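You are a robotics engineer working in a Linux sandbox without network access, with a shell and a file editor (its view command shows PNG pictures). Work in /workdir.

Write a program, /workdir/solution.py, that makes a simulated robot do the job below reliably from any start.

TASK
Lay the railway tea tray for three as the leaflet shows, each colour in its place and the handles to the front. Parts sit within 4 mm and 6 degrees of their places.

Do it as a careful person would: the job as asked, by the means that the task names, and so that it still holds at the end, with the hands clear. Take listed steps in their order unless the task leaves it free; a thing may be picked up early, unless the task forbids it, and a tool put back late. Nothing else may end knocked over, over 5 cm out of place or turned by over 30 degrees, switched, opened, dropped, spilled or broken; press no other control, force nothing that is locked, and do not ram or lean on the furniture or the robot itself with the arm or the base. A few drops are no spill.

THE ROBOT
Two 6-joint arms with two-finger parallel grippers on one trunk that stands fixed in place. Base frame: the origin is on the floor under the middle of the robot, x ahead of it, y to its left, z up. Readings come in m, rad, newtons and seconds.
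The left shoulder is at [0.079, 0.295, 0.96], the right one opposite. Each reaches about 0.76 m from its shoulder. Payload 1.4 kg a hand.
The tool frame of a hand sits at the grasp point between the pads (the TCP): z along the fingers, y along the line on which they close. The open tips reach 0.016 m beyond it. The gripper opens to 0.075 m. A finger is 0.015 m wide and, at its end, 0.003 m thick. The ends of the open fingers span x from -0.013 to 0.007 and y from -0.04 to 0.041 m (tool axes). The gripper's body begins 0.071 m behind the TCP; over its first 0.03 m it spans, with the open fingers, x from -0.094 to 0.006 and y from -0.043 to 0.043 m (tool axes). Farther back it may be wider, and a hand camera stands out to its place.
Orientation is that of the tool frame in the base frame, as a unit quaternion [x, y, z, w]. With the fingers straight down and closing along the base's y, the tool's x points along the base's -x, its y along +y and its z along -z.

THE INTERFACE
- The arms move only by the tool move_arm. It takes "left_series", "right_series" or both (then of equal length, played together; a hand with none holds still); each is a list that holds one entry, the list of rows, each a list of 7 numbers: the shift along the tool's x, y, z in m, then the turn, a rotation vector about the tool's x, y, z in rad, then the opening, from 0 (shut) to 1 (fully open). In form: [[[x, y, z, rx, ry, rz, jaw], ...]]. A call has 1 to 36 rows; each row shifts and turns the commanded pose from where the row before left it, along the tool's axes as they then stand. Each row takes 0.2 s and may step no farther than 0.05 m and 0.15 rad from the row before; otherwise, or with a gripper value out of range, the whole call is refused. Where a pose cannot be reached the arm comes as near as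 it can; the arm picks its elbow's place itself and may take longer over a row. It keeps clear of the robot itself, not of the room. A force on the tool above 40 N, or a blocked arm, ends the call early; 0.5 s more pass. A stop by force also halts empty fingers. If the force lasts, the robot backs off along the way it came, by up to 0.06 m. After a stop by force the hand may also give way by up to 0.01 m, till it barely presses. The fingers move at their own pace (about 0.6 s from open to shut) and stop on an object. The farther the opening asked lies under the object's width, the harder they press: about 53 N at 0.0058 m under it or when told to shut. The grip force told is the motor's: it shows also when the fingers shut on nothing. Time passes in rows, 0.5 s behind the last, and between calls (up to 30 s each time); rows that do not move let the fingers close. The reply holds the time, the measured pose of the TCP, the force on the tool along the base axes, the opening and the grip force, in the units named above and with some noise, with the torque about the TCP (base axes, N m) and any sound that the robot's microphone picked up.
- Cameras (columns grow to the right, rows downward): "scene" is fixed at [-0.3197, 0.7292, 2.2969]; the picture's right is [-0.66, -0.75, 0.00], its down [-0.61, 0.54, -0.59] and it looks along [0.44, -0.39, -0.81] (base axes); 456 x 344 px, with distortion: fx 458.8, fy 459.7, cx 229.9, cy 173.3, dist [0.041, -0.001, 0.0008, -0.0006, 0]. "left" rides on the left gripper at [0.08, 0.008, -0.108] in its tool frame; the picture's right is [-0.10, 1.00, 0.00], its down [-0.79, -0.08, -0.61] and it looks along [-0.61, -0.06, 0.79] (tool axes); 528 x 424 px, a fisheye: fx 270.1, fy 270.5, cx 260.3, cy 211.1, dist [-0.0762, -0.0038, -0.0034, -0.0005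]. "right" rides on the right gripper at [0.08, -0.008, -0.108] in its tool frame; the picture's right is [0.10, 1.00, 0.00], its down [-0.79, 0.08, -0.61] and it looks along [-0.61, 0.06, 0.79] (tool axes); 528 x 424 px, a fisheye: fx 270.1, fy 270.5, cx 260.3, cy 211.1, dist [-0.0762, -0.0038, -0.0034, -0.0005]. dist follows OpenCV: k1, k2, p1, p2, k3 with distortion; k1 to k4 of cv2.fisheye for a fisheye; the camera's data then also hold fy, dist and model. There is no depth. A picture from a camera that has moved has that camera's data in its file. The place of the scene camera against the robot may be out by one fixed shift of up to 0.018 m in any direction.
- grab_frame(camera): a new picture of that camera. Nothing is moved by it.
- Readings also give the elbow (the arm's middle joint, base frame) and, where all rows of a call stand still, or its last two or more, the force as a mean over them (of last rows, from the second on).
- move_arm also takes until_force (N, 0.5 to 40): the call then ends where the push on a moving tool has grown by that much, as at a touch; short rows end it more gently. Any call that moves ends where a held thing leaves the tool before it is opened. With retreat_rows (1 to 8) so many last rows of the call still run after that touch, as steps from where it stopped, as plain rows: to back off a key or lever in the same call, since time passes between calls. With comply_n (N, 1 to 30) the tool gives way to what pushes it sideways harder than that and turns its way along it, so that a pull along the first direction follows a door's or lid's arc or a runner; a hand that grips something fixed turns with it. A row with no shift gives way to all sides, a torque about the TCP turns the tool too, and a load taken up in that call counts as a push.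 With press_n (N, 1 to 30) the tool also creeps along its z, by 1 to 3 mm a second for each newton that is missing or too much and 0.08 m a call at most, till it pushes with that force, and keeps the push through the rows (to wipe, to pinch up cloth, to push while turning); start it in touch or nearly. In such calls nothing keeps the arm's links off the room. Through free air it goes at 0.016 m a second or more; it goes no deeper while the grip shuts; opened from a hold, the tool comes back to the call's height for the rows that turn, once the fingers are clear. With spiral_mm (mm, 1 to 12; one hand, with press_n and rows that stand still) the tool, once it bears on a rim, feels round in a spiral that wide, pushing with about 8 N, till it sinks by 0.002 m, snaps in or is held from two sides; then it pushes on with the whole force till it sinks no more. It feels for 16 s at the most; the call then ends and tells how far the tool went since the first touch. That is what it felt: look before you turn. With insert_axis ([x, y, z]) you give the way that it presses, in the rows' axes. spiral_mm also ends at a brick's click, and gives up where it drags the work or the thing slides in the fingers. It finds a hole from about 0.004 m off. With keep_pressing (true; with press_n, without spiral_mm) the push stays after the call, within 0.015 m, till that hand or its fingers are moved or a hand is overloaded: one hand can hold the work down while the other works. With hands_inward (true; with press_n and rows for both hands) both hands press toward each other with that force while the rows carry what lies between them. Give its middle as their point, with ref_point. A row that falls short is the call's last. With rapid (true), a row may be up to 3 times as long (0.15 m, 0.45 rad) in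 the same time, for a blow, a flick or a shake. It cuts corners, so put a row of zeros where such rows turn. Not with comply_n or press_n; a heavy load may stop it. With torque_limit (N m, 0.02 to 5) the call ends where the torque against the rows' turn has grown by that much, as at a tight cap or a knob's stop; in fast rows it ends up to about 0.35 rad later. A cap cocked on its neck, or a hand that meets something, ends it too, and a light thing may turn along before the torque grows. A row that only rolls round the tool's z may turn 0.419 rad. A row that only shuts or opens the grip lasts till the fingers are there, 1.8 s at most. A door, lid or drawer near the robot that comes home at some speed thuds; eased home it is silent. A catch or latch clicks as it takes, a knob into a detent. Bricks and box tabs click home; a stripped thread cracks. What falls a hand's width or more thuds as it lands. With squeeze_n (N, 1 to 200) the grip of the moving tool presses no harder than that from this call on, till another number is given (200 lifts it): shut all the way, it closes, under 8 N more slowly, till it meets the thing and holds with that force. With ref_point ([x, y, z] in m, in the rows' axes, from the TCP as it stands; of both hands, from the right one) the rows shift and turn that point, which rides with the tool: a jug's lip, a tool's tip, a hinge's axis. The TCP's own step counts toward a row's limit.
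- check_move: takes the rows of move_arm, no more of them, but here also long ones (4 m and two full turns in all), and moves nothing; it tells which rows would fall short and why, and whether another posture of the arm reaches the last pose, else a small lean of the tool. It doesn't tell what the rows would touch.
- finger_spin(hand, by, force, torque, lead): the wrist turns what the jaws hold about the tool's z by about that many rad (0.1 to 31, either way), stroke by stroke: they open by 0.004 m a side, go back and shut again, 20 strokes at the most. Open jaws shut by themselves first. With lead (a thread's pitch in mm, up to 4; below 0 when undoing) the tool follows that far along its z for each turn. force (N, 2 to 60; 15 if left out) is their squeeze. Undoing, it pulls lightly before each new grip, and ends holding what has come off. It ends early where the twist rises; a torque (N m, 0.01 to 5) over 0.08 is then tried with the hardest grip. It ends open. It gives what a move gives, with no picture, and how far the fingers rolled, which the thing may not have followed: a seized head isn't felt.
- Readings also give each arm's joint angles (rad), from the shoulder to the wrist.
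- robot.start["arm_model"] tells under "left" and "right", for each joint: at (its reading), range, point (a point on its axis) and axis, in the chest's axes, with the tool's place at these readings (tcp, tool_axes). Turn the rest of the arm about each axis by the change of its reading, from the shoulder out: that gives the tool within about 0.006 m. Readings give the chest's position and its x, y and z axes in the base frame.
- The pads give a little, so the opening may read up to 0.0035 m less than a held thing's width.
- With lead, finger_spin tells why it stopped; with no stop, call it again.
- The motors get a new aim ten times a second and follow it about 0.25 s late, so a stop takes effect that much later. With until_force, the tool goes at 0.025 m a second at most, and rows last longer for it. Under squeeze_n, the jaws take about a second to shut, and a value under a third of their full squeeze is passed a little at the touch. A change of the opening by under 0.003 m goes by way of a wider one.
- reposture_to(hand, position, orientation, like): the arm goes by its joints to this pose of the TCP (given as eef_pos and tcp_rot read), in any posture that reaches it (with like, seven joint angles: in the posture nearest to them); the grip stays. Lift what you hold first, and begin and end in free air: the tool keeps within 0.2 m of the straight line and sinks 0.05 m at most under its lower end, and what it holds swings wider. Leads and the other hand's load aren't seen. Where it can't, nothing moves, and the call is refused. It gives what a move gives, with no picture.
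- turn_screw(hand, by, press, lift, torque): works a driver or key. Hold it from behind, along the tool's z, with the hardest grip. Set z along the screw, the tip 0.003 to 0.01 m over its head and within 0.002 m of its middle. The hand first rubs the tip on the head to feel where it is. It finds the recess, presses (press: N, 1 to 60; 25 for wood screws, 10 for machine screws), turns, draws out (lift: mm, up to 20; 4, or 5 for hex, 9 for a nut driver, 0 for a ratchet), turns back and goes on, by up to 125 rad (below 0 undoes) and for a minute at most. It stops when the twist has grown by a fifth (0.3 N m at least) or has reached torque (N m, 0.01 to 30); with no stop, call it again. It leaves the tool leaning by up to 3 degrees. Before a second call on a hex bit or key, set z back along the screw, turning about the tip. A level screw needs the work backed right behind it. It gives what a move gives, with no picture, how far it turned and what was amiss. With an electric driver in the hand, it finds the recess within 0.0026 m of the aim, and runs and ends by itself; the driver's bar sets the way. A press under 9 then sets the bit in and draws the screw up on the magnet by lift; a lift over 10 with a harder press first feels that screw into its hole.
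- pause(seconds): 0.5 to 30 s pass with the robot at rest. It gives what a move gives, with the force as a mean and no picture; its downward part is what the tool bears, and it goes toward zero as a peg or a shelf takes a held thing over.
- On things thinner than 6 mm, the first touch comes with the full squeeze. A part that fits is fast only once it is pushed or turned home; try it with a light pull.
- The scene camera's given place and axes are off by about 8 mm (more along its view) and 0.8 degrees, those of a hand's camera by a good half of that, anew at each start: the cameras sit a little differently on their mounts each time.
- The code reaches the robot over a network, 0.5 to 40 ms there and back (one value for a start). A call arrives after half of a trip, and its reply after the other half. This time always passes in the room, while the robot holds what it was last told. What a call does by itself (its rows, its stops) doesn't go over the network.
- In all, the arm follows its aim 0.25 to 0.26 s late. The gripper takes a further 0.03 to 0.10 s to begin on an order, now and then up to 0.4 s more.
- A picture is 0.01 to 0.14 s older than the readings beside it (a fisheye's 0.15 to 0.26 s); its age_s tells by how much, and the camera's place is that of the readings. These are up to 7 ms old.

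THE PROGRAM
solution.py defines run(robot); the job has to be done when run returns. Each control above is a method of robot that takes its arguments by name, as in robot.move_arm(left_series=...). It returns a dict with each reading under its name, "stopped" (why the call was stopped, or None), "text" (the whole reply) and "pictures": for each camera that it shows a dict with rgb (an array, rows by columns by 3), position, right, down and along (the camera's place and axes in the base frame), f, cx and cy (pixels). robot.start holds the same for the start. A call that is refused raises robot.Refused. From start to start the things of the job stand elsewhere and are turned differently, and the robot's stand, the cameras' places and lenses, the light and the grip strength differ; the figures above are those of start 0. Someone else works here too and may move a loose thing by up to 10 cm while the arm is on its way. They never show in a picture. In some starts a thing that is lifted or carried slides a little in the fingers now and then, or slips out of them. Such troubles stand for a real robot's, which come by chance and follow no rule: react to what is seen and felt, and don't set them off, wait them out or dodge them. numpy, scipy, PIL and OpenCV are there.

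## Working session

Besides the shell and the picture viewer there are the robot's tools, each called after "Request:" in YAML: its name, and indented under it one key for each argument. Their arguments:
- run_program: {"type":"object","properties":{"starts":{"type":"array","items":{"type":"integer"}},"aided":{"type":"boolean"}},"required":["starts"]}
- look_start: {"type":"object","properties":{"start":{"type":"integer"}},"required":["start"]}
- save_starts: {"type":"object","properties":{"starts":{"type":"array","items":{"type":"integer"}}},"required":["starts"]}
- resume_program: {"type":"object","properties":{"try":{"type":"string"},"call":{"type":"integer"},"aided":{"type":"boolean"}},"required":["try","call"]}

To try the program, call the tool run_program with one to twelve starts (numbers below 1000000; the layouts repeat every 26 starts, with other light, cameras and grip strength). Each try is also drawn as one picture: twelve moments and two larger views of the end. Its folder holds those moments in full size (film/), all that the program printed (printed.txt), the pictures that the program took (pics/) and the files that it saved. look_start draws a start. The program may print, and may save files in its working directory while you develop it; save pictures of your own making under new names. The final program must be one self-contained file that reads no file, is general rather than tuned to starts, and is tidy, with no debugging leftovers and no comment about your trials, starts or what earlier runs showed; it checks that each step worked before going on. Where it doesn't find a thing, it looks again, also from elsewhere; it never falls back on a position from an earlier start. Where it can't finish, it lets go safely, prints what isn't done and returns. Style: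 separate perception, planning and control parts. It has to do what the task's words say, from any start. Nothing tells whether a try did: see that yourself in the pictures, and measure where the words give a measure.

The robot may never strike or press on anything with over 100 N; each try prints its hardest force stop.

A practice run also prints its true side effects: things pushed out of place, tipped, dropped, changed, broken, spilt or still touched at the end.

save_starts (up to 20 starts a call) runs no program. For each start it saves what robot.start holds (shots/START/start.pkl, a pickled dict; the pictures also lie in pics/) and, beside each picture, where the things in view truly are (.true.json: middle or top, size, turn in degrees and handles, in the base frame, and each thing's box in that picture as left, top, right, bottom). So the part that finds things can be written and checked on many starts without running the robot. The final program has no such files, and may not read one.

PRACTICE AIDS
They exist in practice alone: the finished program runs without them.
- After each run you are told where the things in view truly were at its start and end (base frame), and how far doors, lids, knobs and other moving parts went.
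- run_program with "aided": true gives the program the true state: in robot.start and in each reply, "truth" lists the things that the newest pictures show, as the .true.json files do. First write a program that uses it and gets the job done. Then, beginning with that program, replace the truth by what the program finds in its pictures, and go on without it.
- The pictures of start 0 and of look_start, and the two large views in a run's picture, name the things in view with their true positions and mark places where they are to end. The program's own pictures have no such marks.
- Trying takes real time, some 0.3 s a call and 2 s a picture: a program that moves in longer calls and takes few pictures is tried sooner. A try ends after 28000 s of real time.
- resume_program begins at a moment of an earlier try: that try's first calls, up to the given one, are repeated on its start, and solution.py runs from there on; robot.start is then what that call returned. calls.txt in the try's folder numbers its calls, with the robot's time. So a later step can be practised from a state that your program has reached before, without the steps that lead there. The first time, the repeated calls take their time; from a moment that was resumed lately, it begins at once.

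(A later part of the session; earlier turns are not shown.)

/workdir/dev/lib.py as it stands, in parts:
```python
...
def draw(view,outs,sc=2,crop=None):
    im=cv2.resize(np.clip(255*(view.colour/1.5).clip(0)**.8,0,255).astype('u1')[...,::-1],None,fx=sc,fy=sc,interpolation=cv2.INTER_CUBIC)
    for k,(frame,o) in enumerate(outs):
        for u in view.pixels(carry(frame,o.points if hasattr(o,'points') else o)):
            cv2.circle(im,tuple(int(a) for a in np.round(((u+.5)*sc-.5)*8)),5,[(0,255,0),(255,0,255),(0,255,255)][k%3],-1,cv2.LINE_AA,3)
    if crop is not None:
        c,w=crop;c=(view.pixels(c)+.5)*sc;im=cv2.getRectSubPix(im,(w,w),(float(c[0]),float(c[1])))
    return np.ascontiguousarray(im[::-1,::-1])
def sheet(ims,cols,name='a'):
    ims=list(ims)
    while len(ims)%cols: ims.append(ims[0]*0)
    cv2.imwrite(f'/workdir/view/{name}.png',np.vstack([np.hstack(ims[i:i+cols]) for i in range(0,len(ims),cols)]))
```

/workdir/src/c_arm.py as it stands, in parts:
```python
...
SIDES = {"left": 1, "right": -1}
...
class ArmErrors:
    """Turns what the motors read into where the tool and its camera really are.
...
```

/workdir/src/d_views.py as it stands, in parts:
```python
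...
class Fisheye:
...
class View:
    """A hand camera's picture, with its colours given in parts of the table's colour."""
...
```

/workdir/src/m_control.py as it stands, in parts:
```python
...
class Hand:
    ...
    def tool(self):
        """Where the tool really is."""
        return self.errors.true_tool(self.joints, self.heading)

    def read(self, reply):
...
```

```bash
cd /workdir && cat src/k_plan.py src/m_control.py dev/rec.py dev/x1.py dev/lib.py dev/show.py dev/truth.py
```

```text
# ---------------------------------------------------------------------------
# Planning
# ---------------------------------------------------------------------------

def hand_pose(position, facing, lean):
    """Fingers down and closing level, the camera behind them, leaned forward by lean."""
    return pose(position, Z * facing) @ turned(Y, np.pi - lean)


def bearing(side, position):
    offset = np.asarray(position) - arm_base(side)
    return np.arctan2(offset[..., 1], offset[..., 0])


def within_range(joints, margin):
    return ((joints > JOINT_LOW + margin) & (joints < JOINT_HIGH - margin)).all(axis=-1)


def straight_path(start, goal, step):
    whole = inverse(start) @ goal
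    count = int(max(length(whole[:3, 3]) / step, length(turn_of(whole)) / 0.1)) + 1
    return [between(start, goal, (index + 1) / count) for index in range(count)]


def swing_path(side, start, goal):
    """A way round the arm's base on which what the hand holds stays upright."""
    ends = []
    for tool in (start, goal):
        swing, facing = bearing(side, tool[:3, 3]), np.arctan2(-tool[0, 1], tool[1, 1])
        ends.append(([length((tool[:3, 3] - arm_base(side))[:2]), tool[2, 3], swing, wrapped(facing - swing)],
                     inverse(pose(tool[:3, 3], Z * facing)) @ tool))
    (first, first_lean), (last, last_lean) = ends
    change = np.subtract(last, first)
    way = length(change[:3] * [1, 1, max(first[0], last[0])])
    turn = np.hypot(change[2] + change[3], length(turn_of(inverse(first_lean) @ last_lean)))
    count = int(1.3 * max(way / 0.04, turn / 0.13)) + 2
    path = []
    for time in np.linspace(0, 1, count + 1)[1:]:
        share = time - 0.3 * np.sin(2 * np.pi * time) / (2 * np.pi)
        radius, height, swing, twist = first + share * change
        position = [*(arm_base(side)[:2] + radius * np.array([np.cos(swing), np.sin(swing)])), height]
        path.append(pose(position, Z * (swing + twist)) @ between(first_lean, last_lean, share))
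    return path


def polar_pose(side, radius, swing, height, twist, lean):
    """A hand pose about the arm's base; swing and twist, in degrees, count outward."""
    swing, twist = np.array([swing, twist]) * DEG * SIDES[side]
    x, y = arm_base(side)[:2] + radius * np.array([np.cos(swing), np.sin(swing)])
    return hand_pose((x, y, height), swing + twist, lean * DEG)


# ---------------------------------------------------------------------------
# Control: moving one hand to true poses despite soft, sticking joints
# ---------------------------------------------------------------------------

class Setback(Exception):
    """A step did not go as planned."""


class Hand:
    # How far a joint trails its command when it turns up, and when it turns down.
    LAG_UP = np.array([0.003, 0.0105, 0.0065, 0.0055, 0.006, 0.0055])
    LAG_DOWN = np.array([-0.0045, -0.02, -0.007, -0.007, -0.004, -0.0065])
    ROW_SHIFT, ROW_TURN, MOST_ROWS = 0.045, 0.14, 36

    def __init__(self, robot, side, calibration):
        self.robot, self.side, self.calibration = robot, side, calibration
        self.lens = Fisheye(robot.start["pictures"][side])
        self.joints, self.heading = None, np.zeros(6)
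        self.read(robot.start)
        self.command = self.joints.copy()
        self.aim = self.tool
        self.jaw = 1.0

    @property
    def errors(self):
        return self.calibration.errors[self.side]

    @property
    def tool(self):
        """Where the tool really is."""
        return self.errors.true_tool(self.joints, self.heading)

    def read(self, reply):
        self.position = np.array(reply[f"{self.side}_eef_pos"])
        self.opening = reply[f"{self.side}_opening"]
        self.force = np.array(reply.get(f"{self.side}_mean force", reply[f"{self.side}_wrist_force"]))
        joints = joints_for(self.side, pose(self.position, Rotation.from_quat(reply[f"{self.side}_tcp_rot"]).as_rotvec()))
        if np.isnan(joints).any():
            angles = np.delete(reply[f"{self.side}_joint angles"], 2) - np.array([0, 0, 1, 0, 1, 0]) * np.pi / 2
            joints = angles * np.where([1, 0, 0, 0, 1, 1], SIDES[self.side] * np.array([-1, 1, 1, 1, 1, -1]), 1)
        if self.joints is not None:
            self.heading = np.clip(self.heading + (joints - self.joints) / np.maximum(BACKLASH, 0.002), -1, 1)
        self.joints = joints

    def look(self):
        picture = self.robot.grab_frame(camera=self.side)["pictures"][self.side]
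        read = pose(self.position)
        axes = np.stack([picture["right"], picture["down"], picture["along"]], axis=1)
        read[:3, :3] = axes @ self.errors.designed_mount[:3, :3].T
        joints = joints_for(self.side, read)
        joints = self.joints if np.isnan(joints).any() else joints
        return View(picture["rgb"], self.lens, self.errors, joints, self.heading, self.opening)

    def send(self, commands, rest=1, **options):
        """Runs through these joint commands, then stands still for some rows."""
        rows, last = [], tool_pose(self.side, self.command)
        for command in commands:
            goal = tool_pose(self.side, command)
            whole = inverse(last) @ goal
            count = int(max(length(whole[:3, 3]) / self.ROW_SHIFT, length(turn_of(whole)) / self.ROW_TURN)) + 1
            for stop in [between(last, goal, (index + 1) / count) for index in range(count)]:
                step, last = inverse(last) @ stop, stop
                rows.append([*step[:3, 3].tolist(), *turn_of(step).tolist(), self.jaw])
            self.command = command
        rows += [[0.0] * 6 + [self.jaw]] * rest
        for first in range(0, len(rows), self.MOST_ROWS):
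            reply = self.robot.move_arm(**{f"{self.side}_series": [rows[first:first + self.MOST_ROWS]]}, **options)
            self.read(reply)
            trouble = reply["stopped"] or ("out of reach" if "out of reach" in reply["text"] else None)
            if trouble:
                self.command, self.aim = self.joints.copy(), self.tool
                raise Setback(f"the {self.side} arm stopped: {trouble}")

    def follow(self, tools, **options):
        """Moves through true tool poses, leading each joint by the lag it will have."""
        path = self.errors.motor_joints(np.array(tools))
        if not within_range(path, 0).all():
            raise Setback(f"a pose is out of the {self.side} arm's reach")
        commands, lag, heading = [], self.command - self.joints, self.heading
        last = self.joints - BACKLASH * heading
        for joints in path:
            change, last = joints - last, joints
            share = np.clip(np.abs(change) / 0.003, 0, 1)
            needed = np.where(change > 0, np.maximum(lag, self.LAG_UP), np.minimum(lag, self.LAG_DOWN))
            lag = lag + share * (needed - lag)
            heading = heading + share * (np.sign(change) - heading)
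            commands.append(joints + BACKLASH * heading + lag)
        self.aim = tools[-1]
        self.send(commands, **options)

    def glide(self, goal, step=0.02, **options):
        """Moves along a straight line."""
        self.follow(straight_path(self.aim, goal, step), **options)

    def miss(self, point):
        """How far a point of the tool frame is from where it is meant to be."""
        return carry(self.tool, point) - carry(self.aim, point)

    def settle(self, point=(0, 0, 0), level=0.0007, height=0.0015, tries=8):
        """Works off what friction left of the last move."""
        for _ in range(tries):
            miss = self.miss(point)
            if length(miss[:2]) < level and abs(miss[2]) < height:
                return True
            self.follow([self.aim])
        return False

    def grip(self, opening, **options):
        self.jaw = float(np.clip(opening / FULL_OPENING, 0, 1))
        self.send([], rest=3, **options)




# ---- development recorder ----
import pickle as _pk, time as _time
_REC=[];_ST={'t':0,'n':0}
def log(*a): print('[%6.1f #%d v%d]'%(_ST['t'],_ST['n'],len(_REC)),*a,file=open('log.txt','a'))
np.set_printoptions(precision=1,suppress=True,linewidth=200)
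class _Robot:
    def __init__(s,r): s.r=r;s.start=r.start;s.Refused=r.Refused;s.truth=r.start.get('truth')
    def __getattr__(s,n):
        def f(**k):
            r=getattr(s.r,n)(**k);s.last=r;_ST['n']+=1;_ST['t']=r.get('time_s',_ST['t']);s.truth=r.get('truth',s.truth)
            x=[l for l in r['text'].split('\n') if not l.startswith(('left_','right_','chest','time_s','taken','left joints allow','right joints allow'))]
            if x or r['stopped']: log('REPLY',r['stopped'],x)
            return r
        return f
_look=Hand.look
def _look2(self):
    v=_look(self);v.number=len(_REC)
    _REC.append(dict(side=self.side,rgb=cv2.imencode('.png',self.robot.last['pictures'][self.side]['rgb'])[1],joints=v.joints,heading=v.heading,opening=v.opening,errors=self.errors.values,tray=self.calibration.tray,truth=self.robot.last.get('truth'),tag=_ST.get('tag'),t=_ST['t']))
    return v
Hand.look=_look2
_run=run
def run(robot):
    try: _run(_Robot(robot))
    finally: _pk.dump(_REC,open('rec.pkl','wb'))
def run(robot):
    cal=Calibration();H={s:Hand(robot,s,cal) for s in SIDES}
    def travel(h,g): h.follow(swing_path(h.side,h.aim,g),rest=2)
    V={s:[] for s in SIDES}
    for s,h in H.items(): travel(h,polar_pose(s,.27,25,1.02,0,10))
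    for s,h in H.items():
        for a in((.27,25,1.02,0,10),(.25,-15,1.02,0,0),(.3,-60,1.02,0,10),(.36,-30,1.02,0,30),(.42,-5,1.02,0,35),(.42,25,1.02,-10,30)):
            travel(h,polar_pose(s,*a));V[s].append(h.look())
        log(cal.sight_fingers(V[s]))
    cal.tray=search_tray(V['left']+V['right'])
    log([cal.sight_tray(v,True) for s in SIDES for v in V[s]]);cal.solve()
    for s,h in H.items():
        b=bearing(s,cal.tray[:3,3])/DEG*SIDES[s];r=min(length((cal.tray[:3,3]-arm_base(s))[:2]),.52)
        for a in((r-.04,b+15,.93,-55,20),(r,b,.92,0,30),(r-.06,b-15,.93,55,15)):
            travel(h,polar_pose(s,*a));log(cal.sight_tray(h.look()))
        travel(h,polar_pose(s,.27,25,1.0,0,10))
    cal.solve()
    for s in SIDES: log(cal.errors[s].values*1e3)
    T0=robot.start['truth'];tr=[t for t in T0 if t['name']=='well tray'][0]
    G=cal.tray@pose(-np.array([*tr['centre'][:2],.74]))
    for i,hz,width in((0,.045,.058),(9,.04,.056),(7,.08,.054),(8,.06,.058),(10,.027,.012)):
        t=T0[i];p=carry(G,[*t['centre'][:2],.74]);s='left' if p[1]>0 else 'right';o='right' if p[1]>0 else 'left';h=H[s];_ST['tag']=t['name']
        face=bearing(s,p)
        if i==0: face+=wrapped(2*(t['yaw']*DEG-face))/2*.6
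        g=hand_pose(p+Z*hz,face,20*DEG);up=pose(Z*.11)
        travel(h,up@g);h.look()
        h.glide(pose(Z*.05)@g);log('miss',h.miss((0,0,0))*1e3);h.look()
        h.glide(g,.012)
        for k in range(4): log('miss',h.miss((0,0,0))*1e3,h.force);h.follow([h.aim])
        h.look();h.grip(0,squeeze_n=20);log(t['name'],'open',h.opening*1e3,h.miss((0,0,0))*1e3,h.force);h.look()
        h.glide(up@g);h.look();sg=SIDES[s]
        show=hand_pose([.4,.04*sg,1.0],-sg*60*DEG,20*DEG)
        travel(h,show);h.look()
        c=show[:3,3]-Z*(hz-t['size'][2]/2)
        for lean,dz,az in((62,.0,50),(75,-.03,50),(62,.0,25)):
            f=np.array([np.cos(az*DEG),sg*np.sin(az*DEG),0])
            travel(H[o],hand_pose(c-f*.075+Z*(dz-.005),sg*az*DEG,lean*DEG));H[o].look()
        H[o].glide(pose(-f*.08)@H[o].aim);travel(H[o],polar_pose(o,.3,25,1.0,0,20))
        travel(h,up@g);h.glide(pose(Z*.01)@g);h.settle()
        for k in range(7): h.glide(pose(-Z*.003)@h.aim);log('down',(h.tool[:3,3]-g[:3,3])*1e3,h.force)
        h.glide(g);h.grip(.075);h.look();h.glide(up@g);h.look();travel(h,polar_pose(s,.3,25,1.0,0,20))
import glob,pickle,sys,time
for f in sorted(glob.glob('/workdir/src/[a-z]_*.py')): exec(compile(open(f).read(),f,'exec'))
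np.set_printoptions(precision=2,suppress=True,linewidth=190)
_lens={}
def mkview(r,h,errors,prev=None):
    p=r['pictures'][h];m=r['move']
    if not _lens: _lens[0]=Fisheye(p)
    C=pose(p['position']);C[:3,:3]=np.array([p['right'],p['down'],p['along']]).T
    M=C@inverse(camera_mount(h));M[:3,3]=m[h+'_eef_pos'];q=joints_for(h,M)
    hd=np.zeros(6) if prev is None else np.nan_to_num(np.tanh((q-joints_for(h,between(tool_pose(h,q),tool_pose(h,prev.joints),.15)))/.004))
    v=View(p['rgb'],_lens[0],errors,q,hd,m[h+'_opening']);v.rgb=p['rgb'];v.truth=r.get('truth');return v
def loadviews(path,cal):
    L=pickle.load(open(path+'/log.pkl','rb'));V={h:[] for h in SIDES}
    for r in L:
        for h in SIDES:
            if h in r['pictures']: V[h].append(mkview(r,h,cal.errors[h],V[h][-1] if V[h] else None))
    return V
def draw(view,outs,sc=2,crop=None):
    im=cv2.resize(np.clip(255*(view.colour/1.5).clip(0)**.8,0,255).astype('u1')[...,::-1],None,fx=sc,fy=sc,interpolation=cv2.INTER_CUBIC)
    for k,(frame,o) in enumerate(outs):
        for u in view.pixels(carry(frame,o.points if hasattr(o,'points') else o)):
            cv2.circle(im,tuple(int(a) for a in np.round(((u+.5)*sc-.5)*8)),5,[(0,255,0),(255,0,255),(0,255,255)][k%3],-1,cv2.LINE_AA,3)
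    if crop is not None:
        c,w=crop;c=(view.pixels(c)+.5)*sc;im=cv2.getRectSubPix(im,(w,w),(float(c[0]),float(c[1])))
    return np.ascontiguousarray(im[::-1,::-1])
def sheet(ims,cols,name='a'):
    ims=list(ims)
    while len(ims)%cols: ims.append(ims[0]*0)
    cv2.imwrite(f'/workdir/view/{name}.png',np.vstack([np.hstack(ims[i:i+cols]) for i in range(0,len(ims),cols)]))
import sys,cv2,numpy as np
# usage: show.py out cols scale files...   (hand pictures are turned upright)
out,cols,sc=sys.argv[1],int(sys.argv[2]),float(sys.argv[3])
ims=[]
for f in sys.argv[4:]:
    im=cv2.imread(f)
    if im.shape[0]==424: im=im[::-1,::-1].copy()
    im=cv2.resize(im,(int(528*sc),int(424*sc)),interpolation=cv2.INTER_CUBIC if sc>1 else cv2.INTER_AREA)
    cv2.putText(im,f.split('/')[-1][:-4],(3,14),0,0.5,(0,255,255),1)
    ims.append(im)
while len(ims)%cols: ims.append(ims[0]*0)
cv2.imwrite(out,np.vstack([np.hstack(ims[i:i+cols]) for i in range(0,len(ims),cols)]))
import json,glob
def truth(s):
    out=[]
    for c in ('scene','left','right'):
        for t in json.load(open(f'/workdir/shots/{s}/pics/000_{c}.true.json'))['things']:
            if not any(o['name']==t['name'] and o['centre']==t['centre'] for o in out): out.append(t)
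    return out
if __name__=='__main__':
    for s in range(26):
        T=truth(s)
        print(s,len(T))
        for t in T: print('   ',t['name'],t['centre'],t['size'],t['yaw'],t['foot_top_z'],{k:v for k,v in t.items() if k not in('name','centre','size','yaw','tilt','foot_top_z','box')})
```

```bash
cd /workdir && cat runs/008_start7/log.txt | cut -c1-200; ls runs/008_start7 runs/008_start7/pics | head -100 | tr '\n' ' '
```

```text
[  19.5 #14 v6] True
[  34.5 #26 v12] True
[  34.5 #26 v12] [np.True_, np.True_, np.True_, np.True_, np.True_, np.False_, np.True_, np.True_, np.True_, np.True_, np.True_, np.False_]
[  39.5 #28 v13] True
[  42.3 #30 v14] True
[  45.0 #32 v15] True
[  54.7 #35 v16] True
[  57.5 #37 v17] True
[  60.2 #39 v18] True
[  65.6 #40 v18] [ -0.9  -0.1   4.4   5.2  -5.8  -1.2   0.1  26.  -24.7 -30.2 -31.  -17.3 -10.4   2.2  -4.7   0.9 -19.    6.3]
[  65.6 #40 v18] [  3.5  -1.1  -5.7  -8.   -2.6  -0.9  -4.3  21.  -12.   60.6 -10.2 -26.2  10.4  -2.2  -7.1   2.  -15.3   7.7]
[  70.3 #43 v19] miss [-0.6 -0.7  0.3]
[  72.0 #45 v20] miss [2.2 0.4 1.5] [ 1.  -0.7  1. ]
[  72.9 #46 v20] miss [-1.4 -0.6 -1.2] [-0.1 -1.7  2.7]
[  73.9 #47 v20] miss [0.1 0.3 1. ] [ 0.7 -0.4  0.4]
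[  74.8 #48 v20] miss [0.5 0.2 1.2] [ 0.7  0.5 -0.6]
[  81.4 #51 v21] silver glass holder open 4.8 [ 1.   0.6 -0.6] [ 1.2  0.6 -0.6]
[ 107.7 #68 v27] down [0.2 0.2 5. ] [-0.4  0.8  0. ]
[ 108.6 #69 v27] down [-2.6 -1.6  1.6] [0.  0.3 0.6]
[ 109.5 #70 v27] down [-2.1 -1.4  0.4] [0.8 0.1 1.2]
[ 110.4 #71 v27] down [ 1.1  0.1 -1. ] [ 0.3 -0.9  1.3]
[ 111.3 #72 v27] down [ 1.   0.3 -1.5] [-1.2 -0.8  6.9]
[ 112.2 #73 v27] down [ 0.8  0.4 -2. ] [-3.2 -2.1 12.8]
[ 113.2 #74 v27] down [ 1.7  0.7 -4.3] [-6.3 -2.2 20.3]
[ 124.3 #83 v30] miss [ 0.7  0.4 -0.8]
[ 126.1 #85 v31] miss [-0.9 -0.9  0.7] [0.2 0.3 2. ]
[ 127.0 #86 v31] miss [-0.6 -1.  -1.1] [-0.7  0.3  0.2]
[ 127.9 #87 v31] miss [-1.8 -0.1 -0.3] [-0.3 -0.8 -1.7]
[ 128.8 #88 v31] miss [-0.6  0.4  0. ] [ 0.9 -0.6 -1.1]
[ 132.3 #91 v32] sugar pot open 55.7 [ 2.6 -0.1  1. ] [ 0.5 -0.1 -0.5]
[ 164.0 #113 v38] down [-3.7  0.5  4.3] [-3.1  0.5 -1. ]
[ 164.9 #114 v38] down [-3.4 -0.3  2.8] [-2.3  0.9 -0.6]
[ 165.8 #115 v38] down [-0.5 -0.2  1. ] [-2.7  0.4  1. ]
[ 166.8 #116 v38] down [ 2.3 -0.5  0.4] [-0.2 -0.4  2.2]
[ 167.7 #117 v38] down [ 2.5 -0.5 -0.3] [-0.6  0.   9.5]
[ 168.6 #118 v38] down [ 2.5 -0.4 -0.9] [-1.8 -0.6 13.9]
[ 170.0 #119 v38] down [ 3.9 -0.3 -2.7] [-4.3 -0.4 17. ]
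[ 181.0 #128 v41] miss [-2.   0.8 -1.5]
[ 182.7 #130 v42] miss [ 0.6 -1.2 -0.9] [0.4 1.2 1.6]
[ 183.6 #131 v42] miss [-0.5 -0.9 -1.4] [ 2.   0.4 -1. ]
[ 184.5 #132 v42] miss [-0.7 -0.6  0.4] [ 0.2 -0.1 -1.3]
[ 185.4 #133 v42] miss [0.8 0.3 0.3] [-0.1  0.  -0.3]
[ 188.9 #136 v43] tea glass open 54.199999999999996 [1.7 0.9 2.2] [-2.4 -0.8  0.3]
[ 215.3 #153 v49] down [0.9 0.3 7.5] [ 0.1  0.  -0.2]
[ 216.2 #154 v49] down [-1.   0.1  2.2] [-1.4 -1.4  0.9]
[ 217.1 #155 v49] down [-1.   0.1  1.9] [-2.1 -0.5  2.9]
[ 218.0 #156 v49] down [-0.8  0.2  1.9] [-0.5  0.6  5.8]
[ 218.9 #157 v49] down [5.8 1.3 1.2] [-1.6 -0.8  8.6]
[ 220.4 #158 v49] down [10.   1.3  0. ] [-0.7  0.4  7.9]
[ 221.3 #159 v49] down [ 9.5  1.2 -1.3] [-2.9 -0.5 11.6]
[ 231.8 #168 v52] miss [-0.1 -0.4 -1.1]
[ 233.6 #170 v53] miss [-0.7 -0.3 -0.5] [ 2.   1.5 -0.4]
[ 234.5 #171 v53] miss [-0.5 -0.5 -1.6] [-2.1 -1.4  1.8]
[ 235.4 #172 v53] miss [-0.5  0.4 -1. ] [ 1.4 -0.8 -0.8]
[ 236.3 #173 v53] miss [1.4 0.3 0.3] [-0.3  0.7 -1.7]
[ 239.6 #176 v54] red tea infuser open 57.6 [0.4 0.3 0.4] [ 0.9  0.5 -0.7]
[ 274.1 #200 v60] down [1.5 0.5 8.6] [-0.6  0.   0.5]
[ 275.1 #201 v60] down [-1.7 -0.3  0.8] [-0.5 -0.4  1. ]
[ 276.0 #202 v60] down [-0.4  0.2  0.9] [-1.1 -0.5  1.2]
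[ 276.9 #203 v60] down [ 1.7  0.8 -0. ] [0.3 0.3 3.3]
[ 277.8 #204 v60] down [ 2.2  1.  -0.1] [-0.7 -0.2  6.1]
[ 278.7 #205 v60] down [ 2.3  1.  -0.4] [-1.2 -0.2  8.1]
[ 280.2 #206 v60] down [ 5.3  2.2 -5.6] [-2.   0.3 11.4]
[ 291.1 #215 v63] miss [-1.9 -0.6 -2.7]
[ 292.9 #217 v64] miss [-2.4  1.5 -0.8] [-0.2  0.8  1.1]
[ 293.8 #218 v64] miss [-2.   0.4 -1.5] [-2.1  0.3  2.1]
[ 294.7 #219 v64] miss [ 1.7 -0.5  0.7] [-1.4  0.8 -0.7]
[ 295.6 #220 v64] miss [-0.4 -0.  -0.7] [ 2.1 -0.6 -0.4]
[ 301.6 #223 v65] sugar pot lid open 17.0 [ 0.1 -1.6  1.8] [ 0.6 -0.3 -0.5]
[ 329.8 #243 v71] down [-1.4 -0.   7.6] [-0.3  0.   0.7]
[ 330.7 #244 v71] down [-3.8  0.8  2. ] [-2.5 -0.2  0.9]
[ 331.6 #245 v71] down [-0.9  0.2  1.9] [-2.   0.3  1.2]
[ 332.5 #246 v71] down [ 4.1 -0.3  1.9] [-0.5 -0.9  2.5]
[ 333.4 #247 v71] down [ 4.2 -0.5  1.4] [-2.2  1.5  9.1]
[ 334.3 #248 v71] down [ 4.  -0.7  1.1] [-3.4  1.9 15.7]
[ 335.2 #249 v71] down [ 4.2 -0.9  0.6] [-5.3  2.5 22.4]
runs/008_start7: calls.txt film film.png log.txt pics printed.txt rec.pkl solution.py  runs/008_start7/pics: 000_left.json 000_left.png 000_right.json 000_right.png 000_scene.json 000_scene.png 005_left.json 005_left.png 007_left.json 007_left.png 010_left.json 010_left.png 012_left.json 012_left.png 015_left.json 015_left.png 017_left.json 017_left.png 019_right.json 019_right.png 022_right.json 022_right.png 024_right.json 024_right.png 027_right.json 027_right.png 029_right.json 029_right.png 032_right.json 032_right.png 035_left.json 035_left.png 037_left.json 037_left.png 040_left.json 040_left.png 044_right.json 044_right.png 047_right.json 047_right.png 049_right.json 049_right.png 053_right.json 053_right.png 055_right.json 055_right.png 062_right.json 062_right.png 065_right.json 065_right.png 067_right.json 067_right.png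 070_right.json 070_right.png 072_left.json 072_left.png 075_left.json 075_left.png 077_left.json 077_left.png 095_right.json 095_right.png 097_right.json 097_right.png 101_right.json 101_right.png 103_right.json 103_right.png 110_right.json 110_right.png 112_right.json 112_right.png 114_right.json 114_right.png 117_right.json 117_right.png 119_left.json 119_left.png 121_left.json 121_left.png 124_left.json 124_left.png 146_right.json 146_right.png 149_right.json 149_right.png 152_right.json 152_right.png 154_right.json 
```

View /workdir/runs/008_start7/film.png

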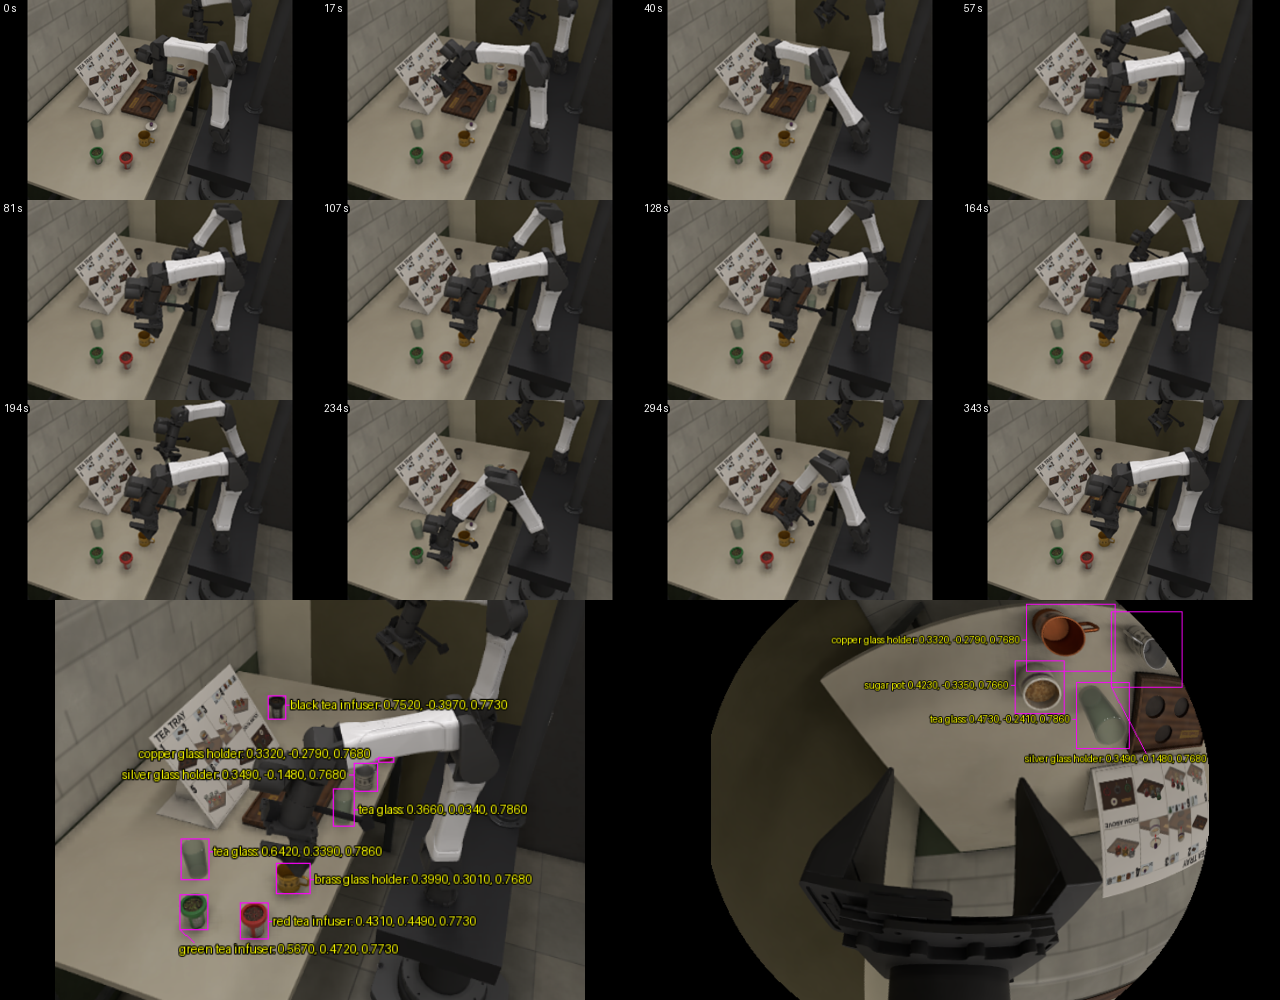

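```bash
cd /workdir && rm dev/cal1.pkl dev/cal1b.pkl && cat >> dev/lib.py <<'EOF'
import json
def loadrec(path,final=True,only=None):
    R=pickle.load(open(path+'/rec.pkl','rb'));out=[];lens={}
    for s in SIDES:
        p=json.load(open(f'{path}/pics/000_{s}.json'));p['rgb']=np.zeros((424,528,3));lens[s]=Fisheye(p)
    last={r['side']:r['errors'] for r in R}
    for i,r in enumerate(R):
        if only is not None and i not in only: out.append(None);continue
        rgb=cv2.imdecode(r['rgb'],1)
        v=View(rgb,lens[r['side']],ArmErrors(r['side'],last[r['side']] if final else r['errors']),r['joints'],r['heading'],r['opening'])
        v.rgb,v.truth,v.tag,v.t,v.number,v.tray=rgb,r['truth'],r['tag'],r['t'],i,(R[-1] if final else r)['tray'];out.append(v)
    return out
def label(im,t):
    cv2.putText(im,str(t),(3,14),0,0.5,(0,255,255),1);return im
EOF
cat runs/008_start7/pics/000_left.json; cat > dev/t4.py <<'EOF'
exec(open('/workdir/dev/lib.py').read())
V=loadrec('runs/008_start7')
for n,a in zip('abcde',(18,29,40,51,62)):
    sheet([label(cv2.resize(draw(v,[],1),None,fx=.8,fy=.8,interpolation=cv2.INTER_AREA),v.number) for v in V[a:a+11]],4,n)
EOF
python dev/t4.py
```

```text
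{"position": [0.2421, 0.2362, 1.1159], "right": [0.1007, 0.9948, -0.0107], "down": [0.7898, -0.0734, 0.6089], "along": [0.605, -0.0697, -0.7932], "f": 270.1, "cx": 260.3, "cy": 211.1, "fy": 270.5, "dist": [-0.0762, -0.0038, -0.0034, -0.0005], "model": "fisheye", "age_s": 0.259}
```

View /workdir/view/a.png

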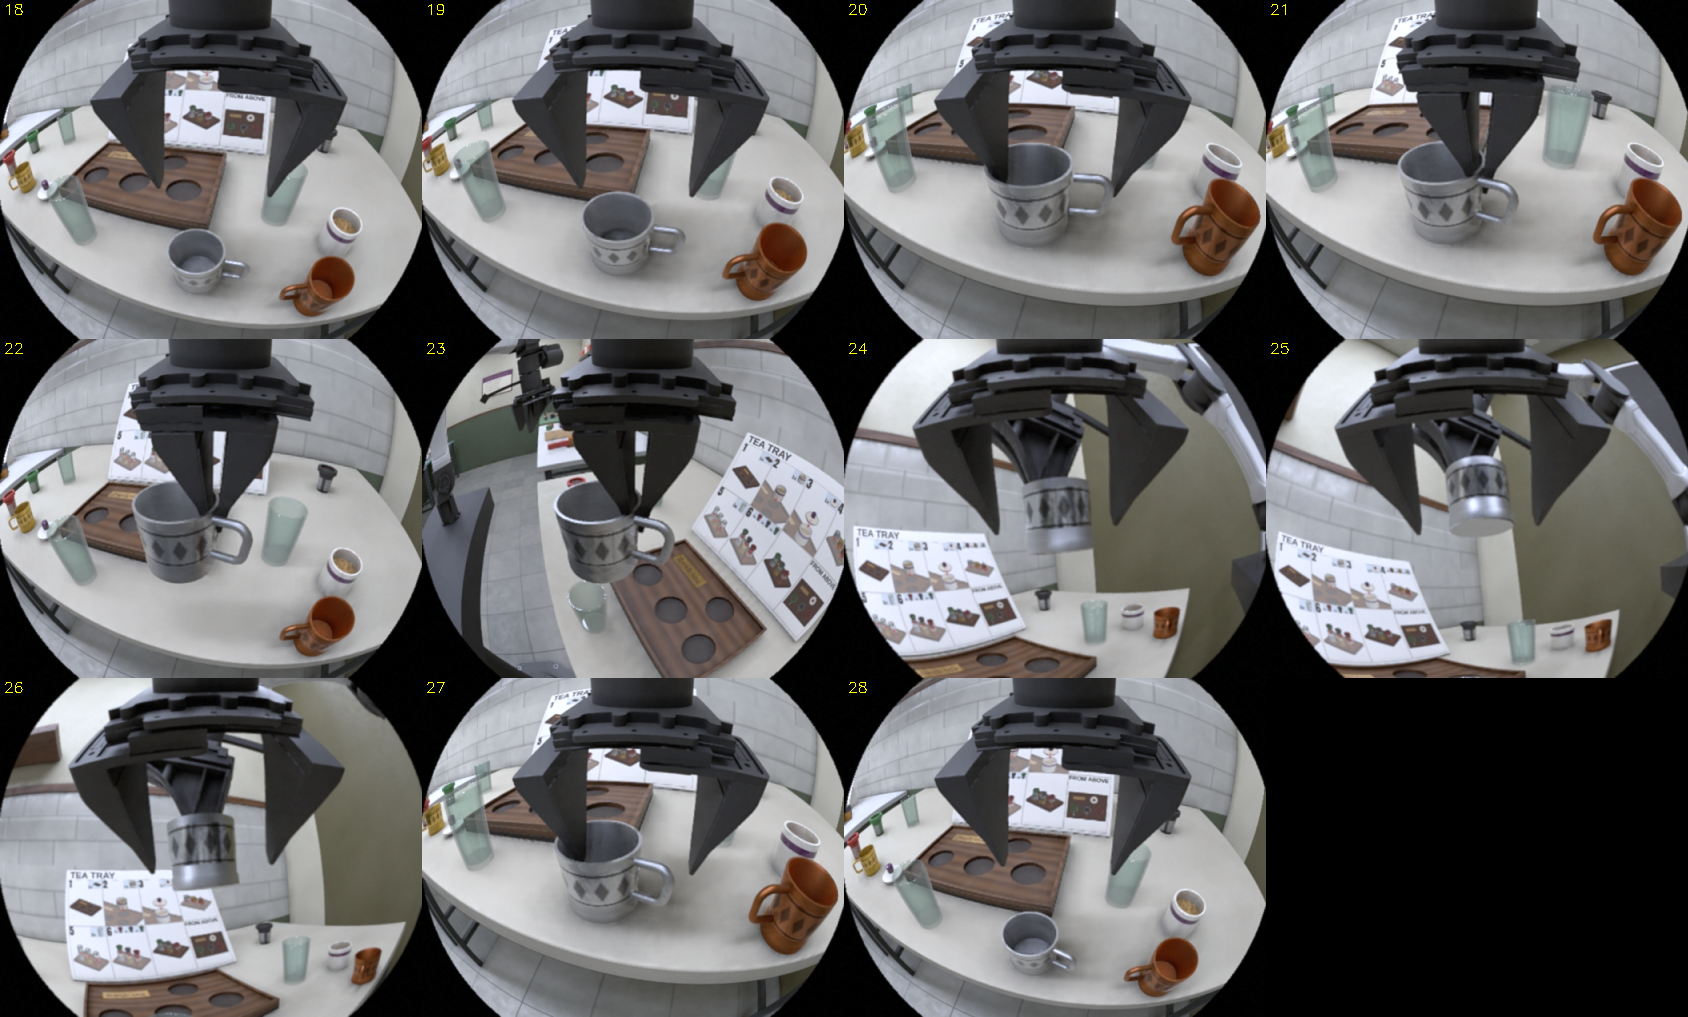

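```bash
cd /workdir && cat > dev/t4.py <<'EOF'
exec(open('/workdir/dev/lib.py').read())
V=loadrec('runs/008_start7')
ims=[]
for a,hz in zip((29,40,51,62),(.015,.03,.03,.01)):
    g=V[a+2].tool[:3,3]-Z*hz
    for k in (1,2,4,7):
        v=V[a+k];c=g if k<3 else (v.tool[:3,3]-Z*hz if k==4 else V[a+5].tool[:3,3]-Z*hz)
        ims.append(label(draw(v,[],2.3 if k<7 else 3,(c,400)),v.number))
sheet(ims,4)
print([(t['name'],t['centre'],t['yaw']) for t in V[18].truth if 'holder' in t['name']])
EOF
python dev/t4.py
```

```text
[('silver glass holder', [0.354, -0.161, 0.768], -9.0), ('brass glass holder', [0.399, 0.301, 0.768], -97.0), ('copper glass holder', [0.332, -0.279, 0.768], -169.0)]
```

View /workdir/view/a.png

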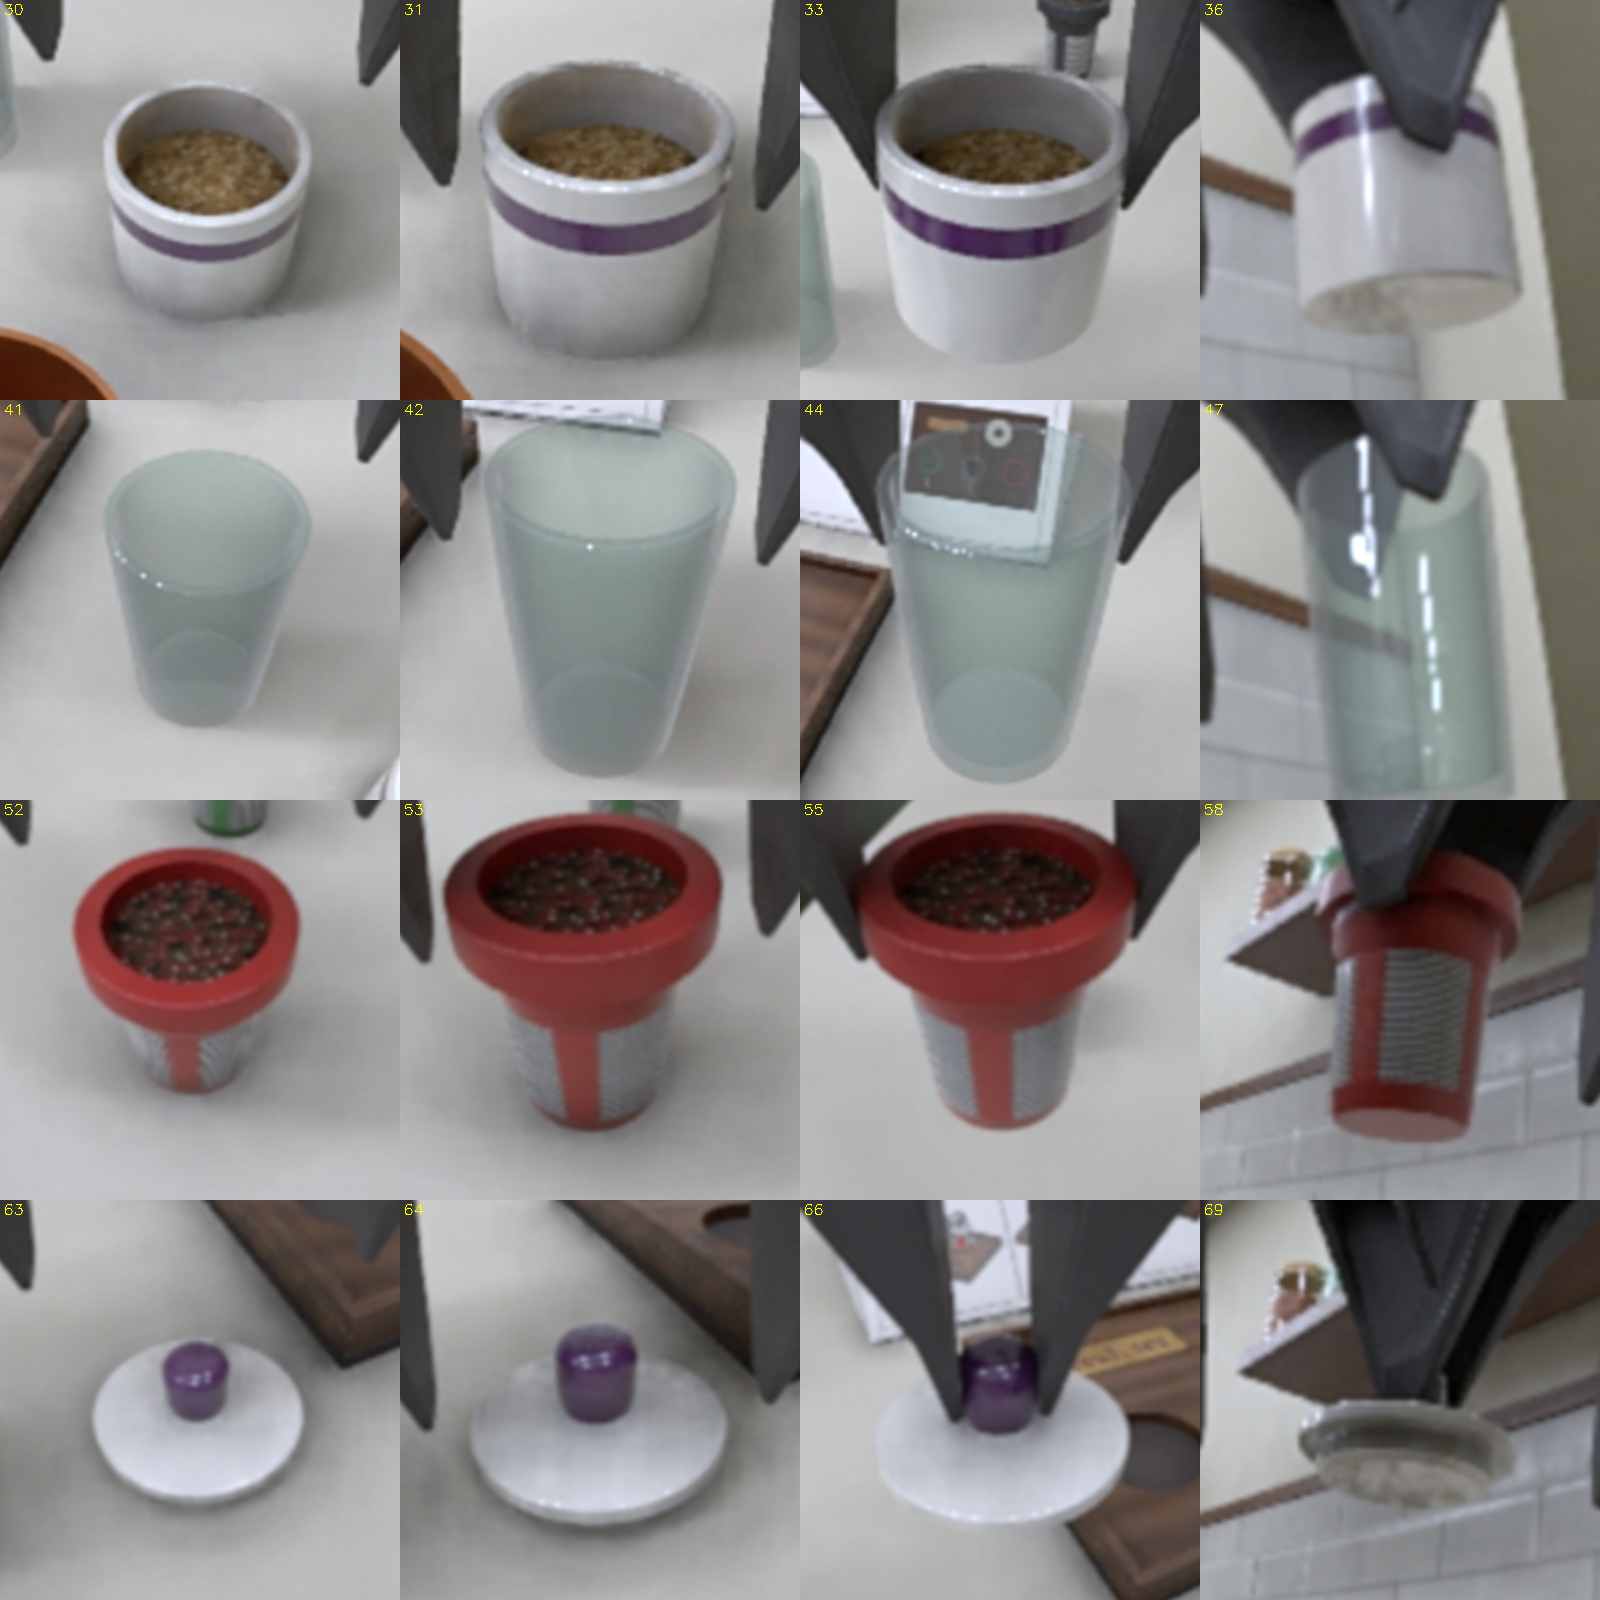

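```bash
cd /workdir && cat > dev/t4.py <<'EOF'
exec(open('/workdir/dev/lib.py').read())
V=loadrec('runs/008_start7')
sheet([label(cv2.resize(draw(v,[],1),None,fx=.7,fy=.7,interpolation=cv2.INTER_AREA),v.number) for v in V[:12]],4)
ims=[]
for s in range(26):
    for c in('left','right'):
        ims.append(label(cv2.resize(cv2.imread(f'shots/{s}/pics/000_{c}.png')[::-1,::-1][150:],None,fx=.36,fy=.36,interpolation=cv2.INTER_AREA),s))
sheet(ims,8,'b')
EOF
python dev/t4.py
```

```text
(no output)
```

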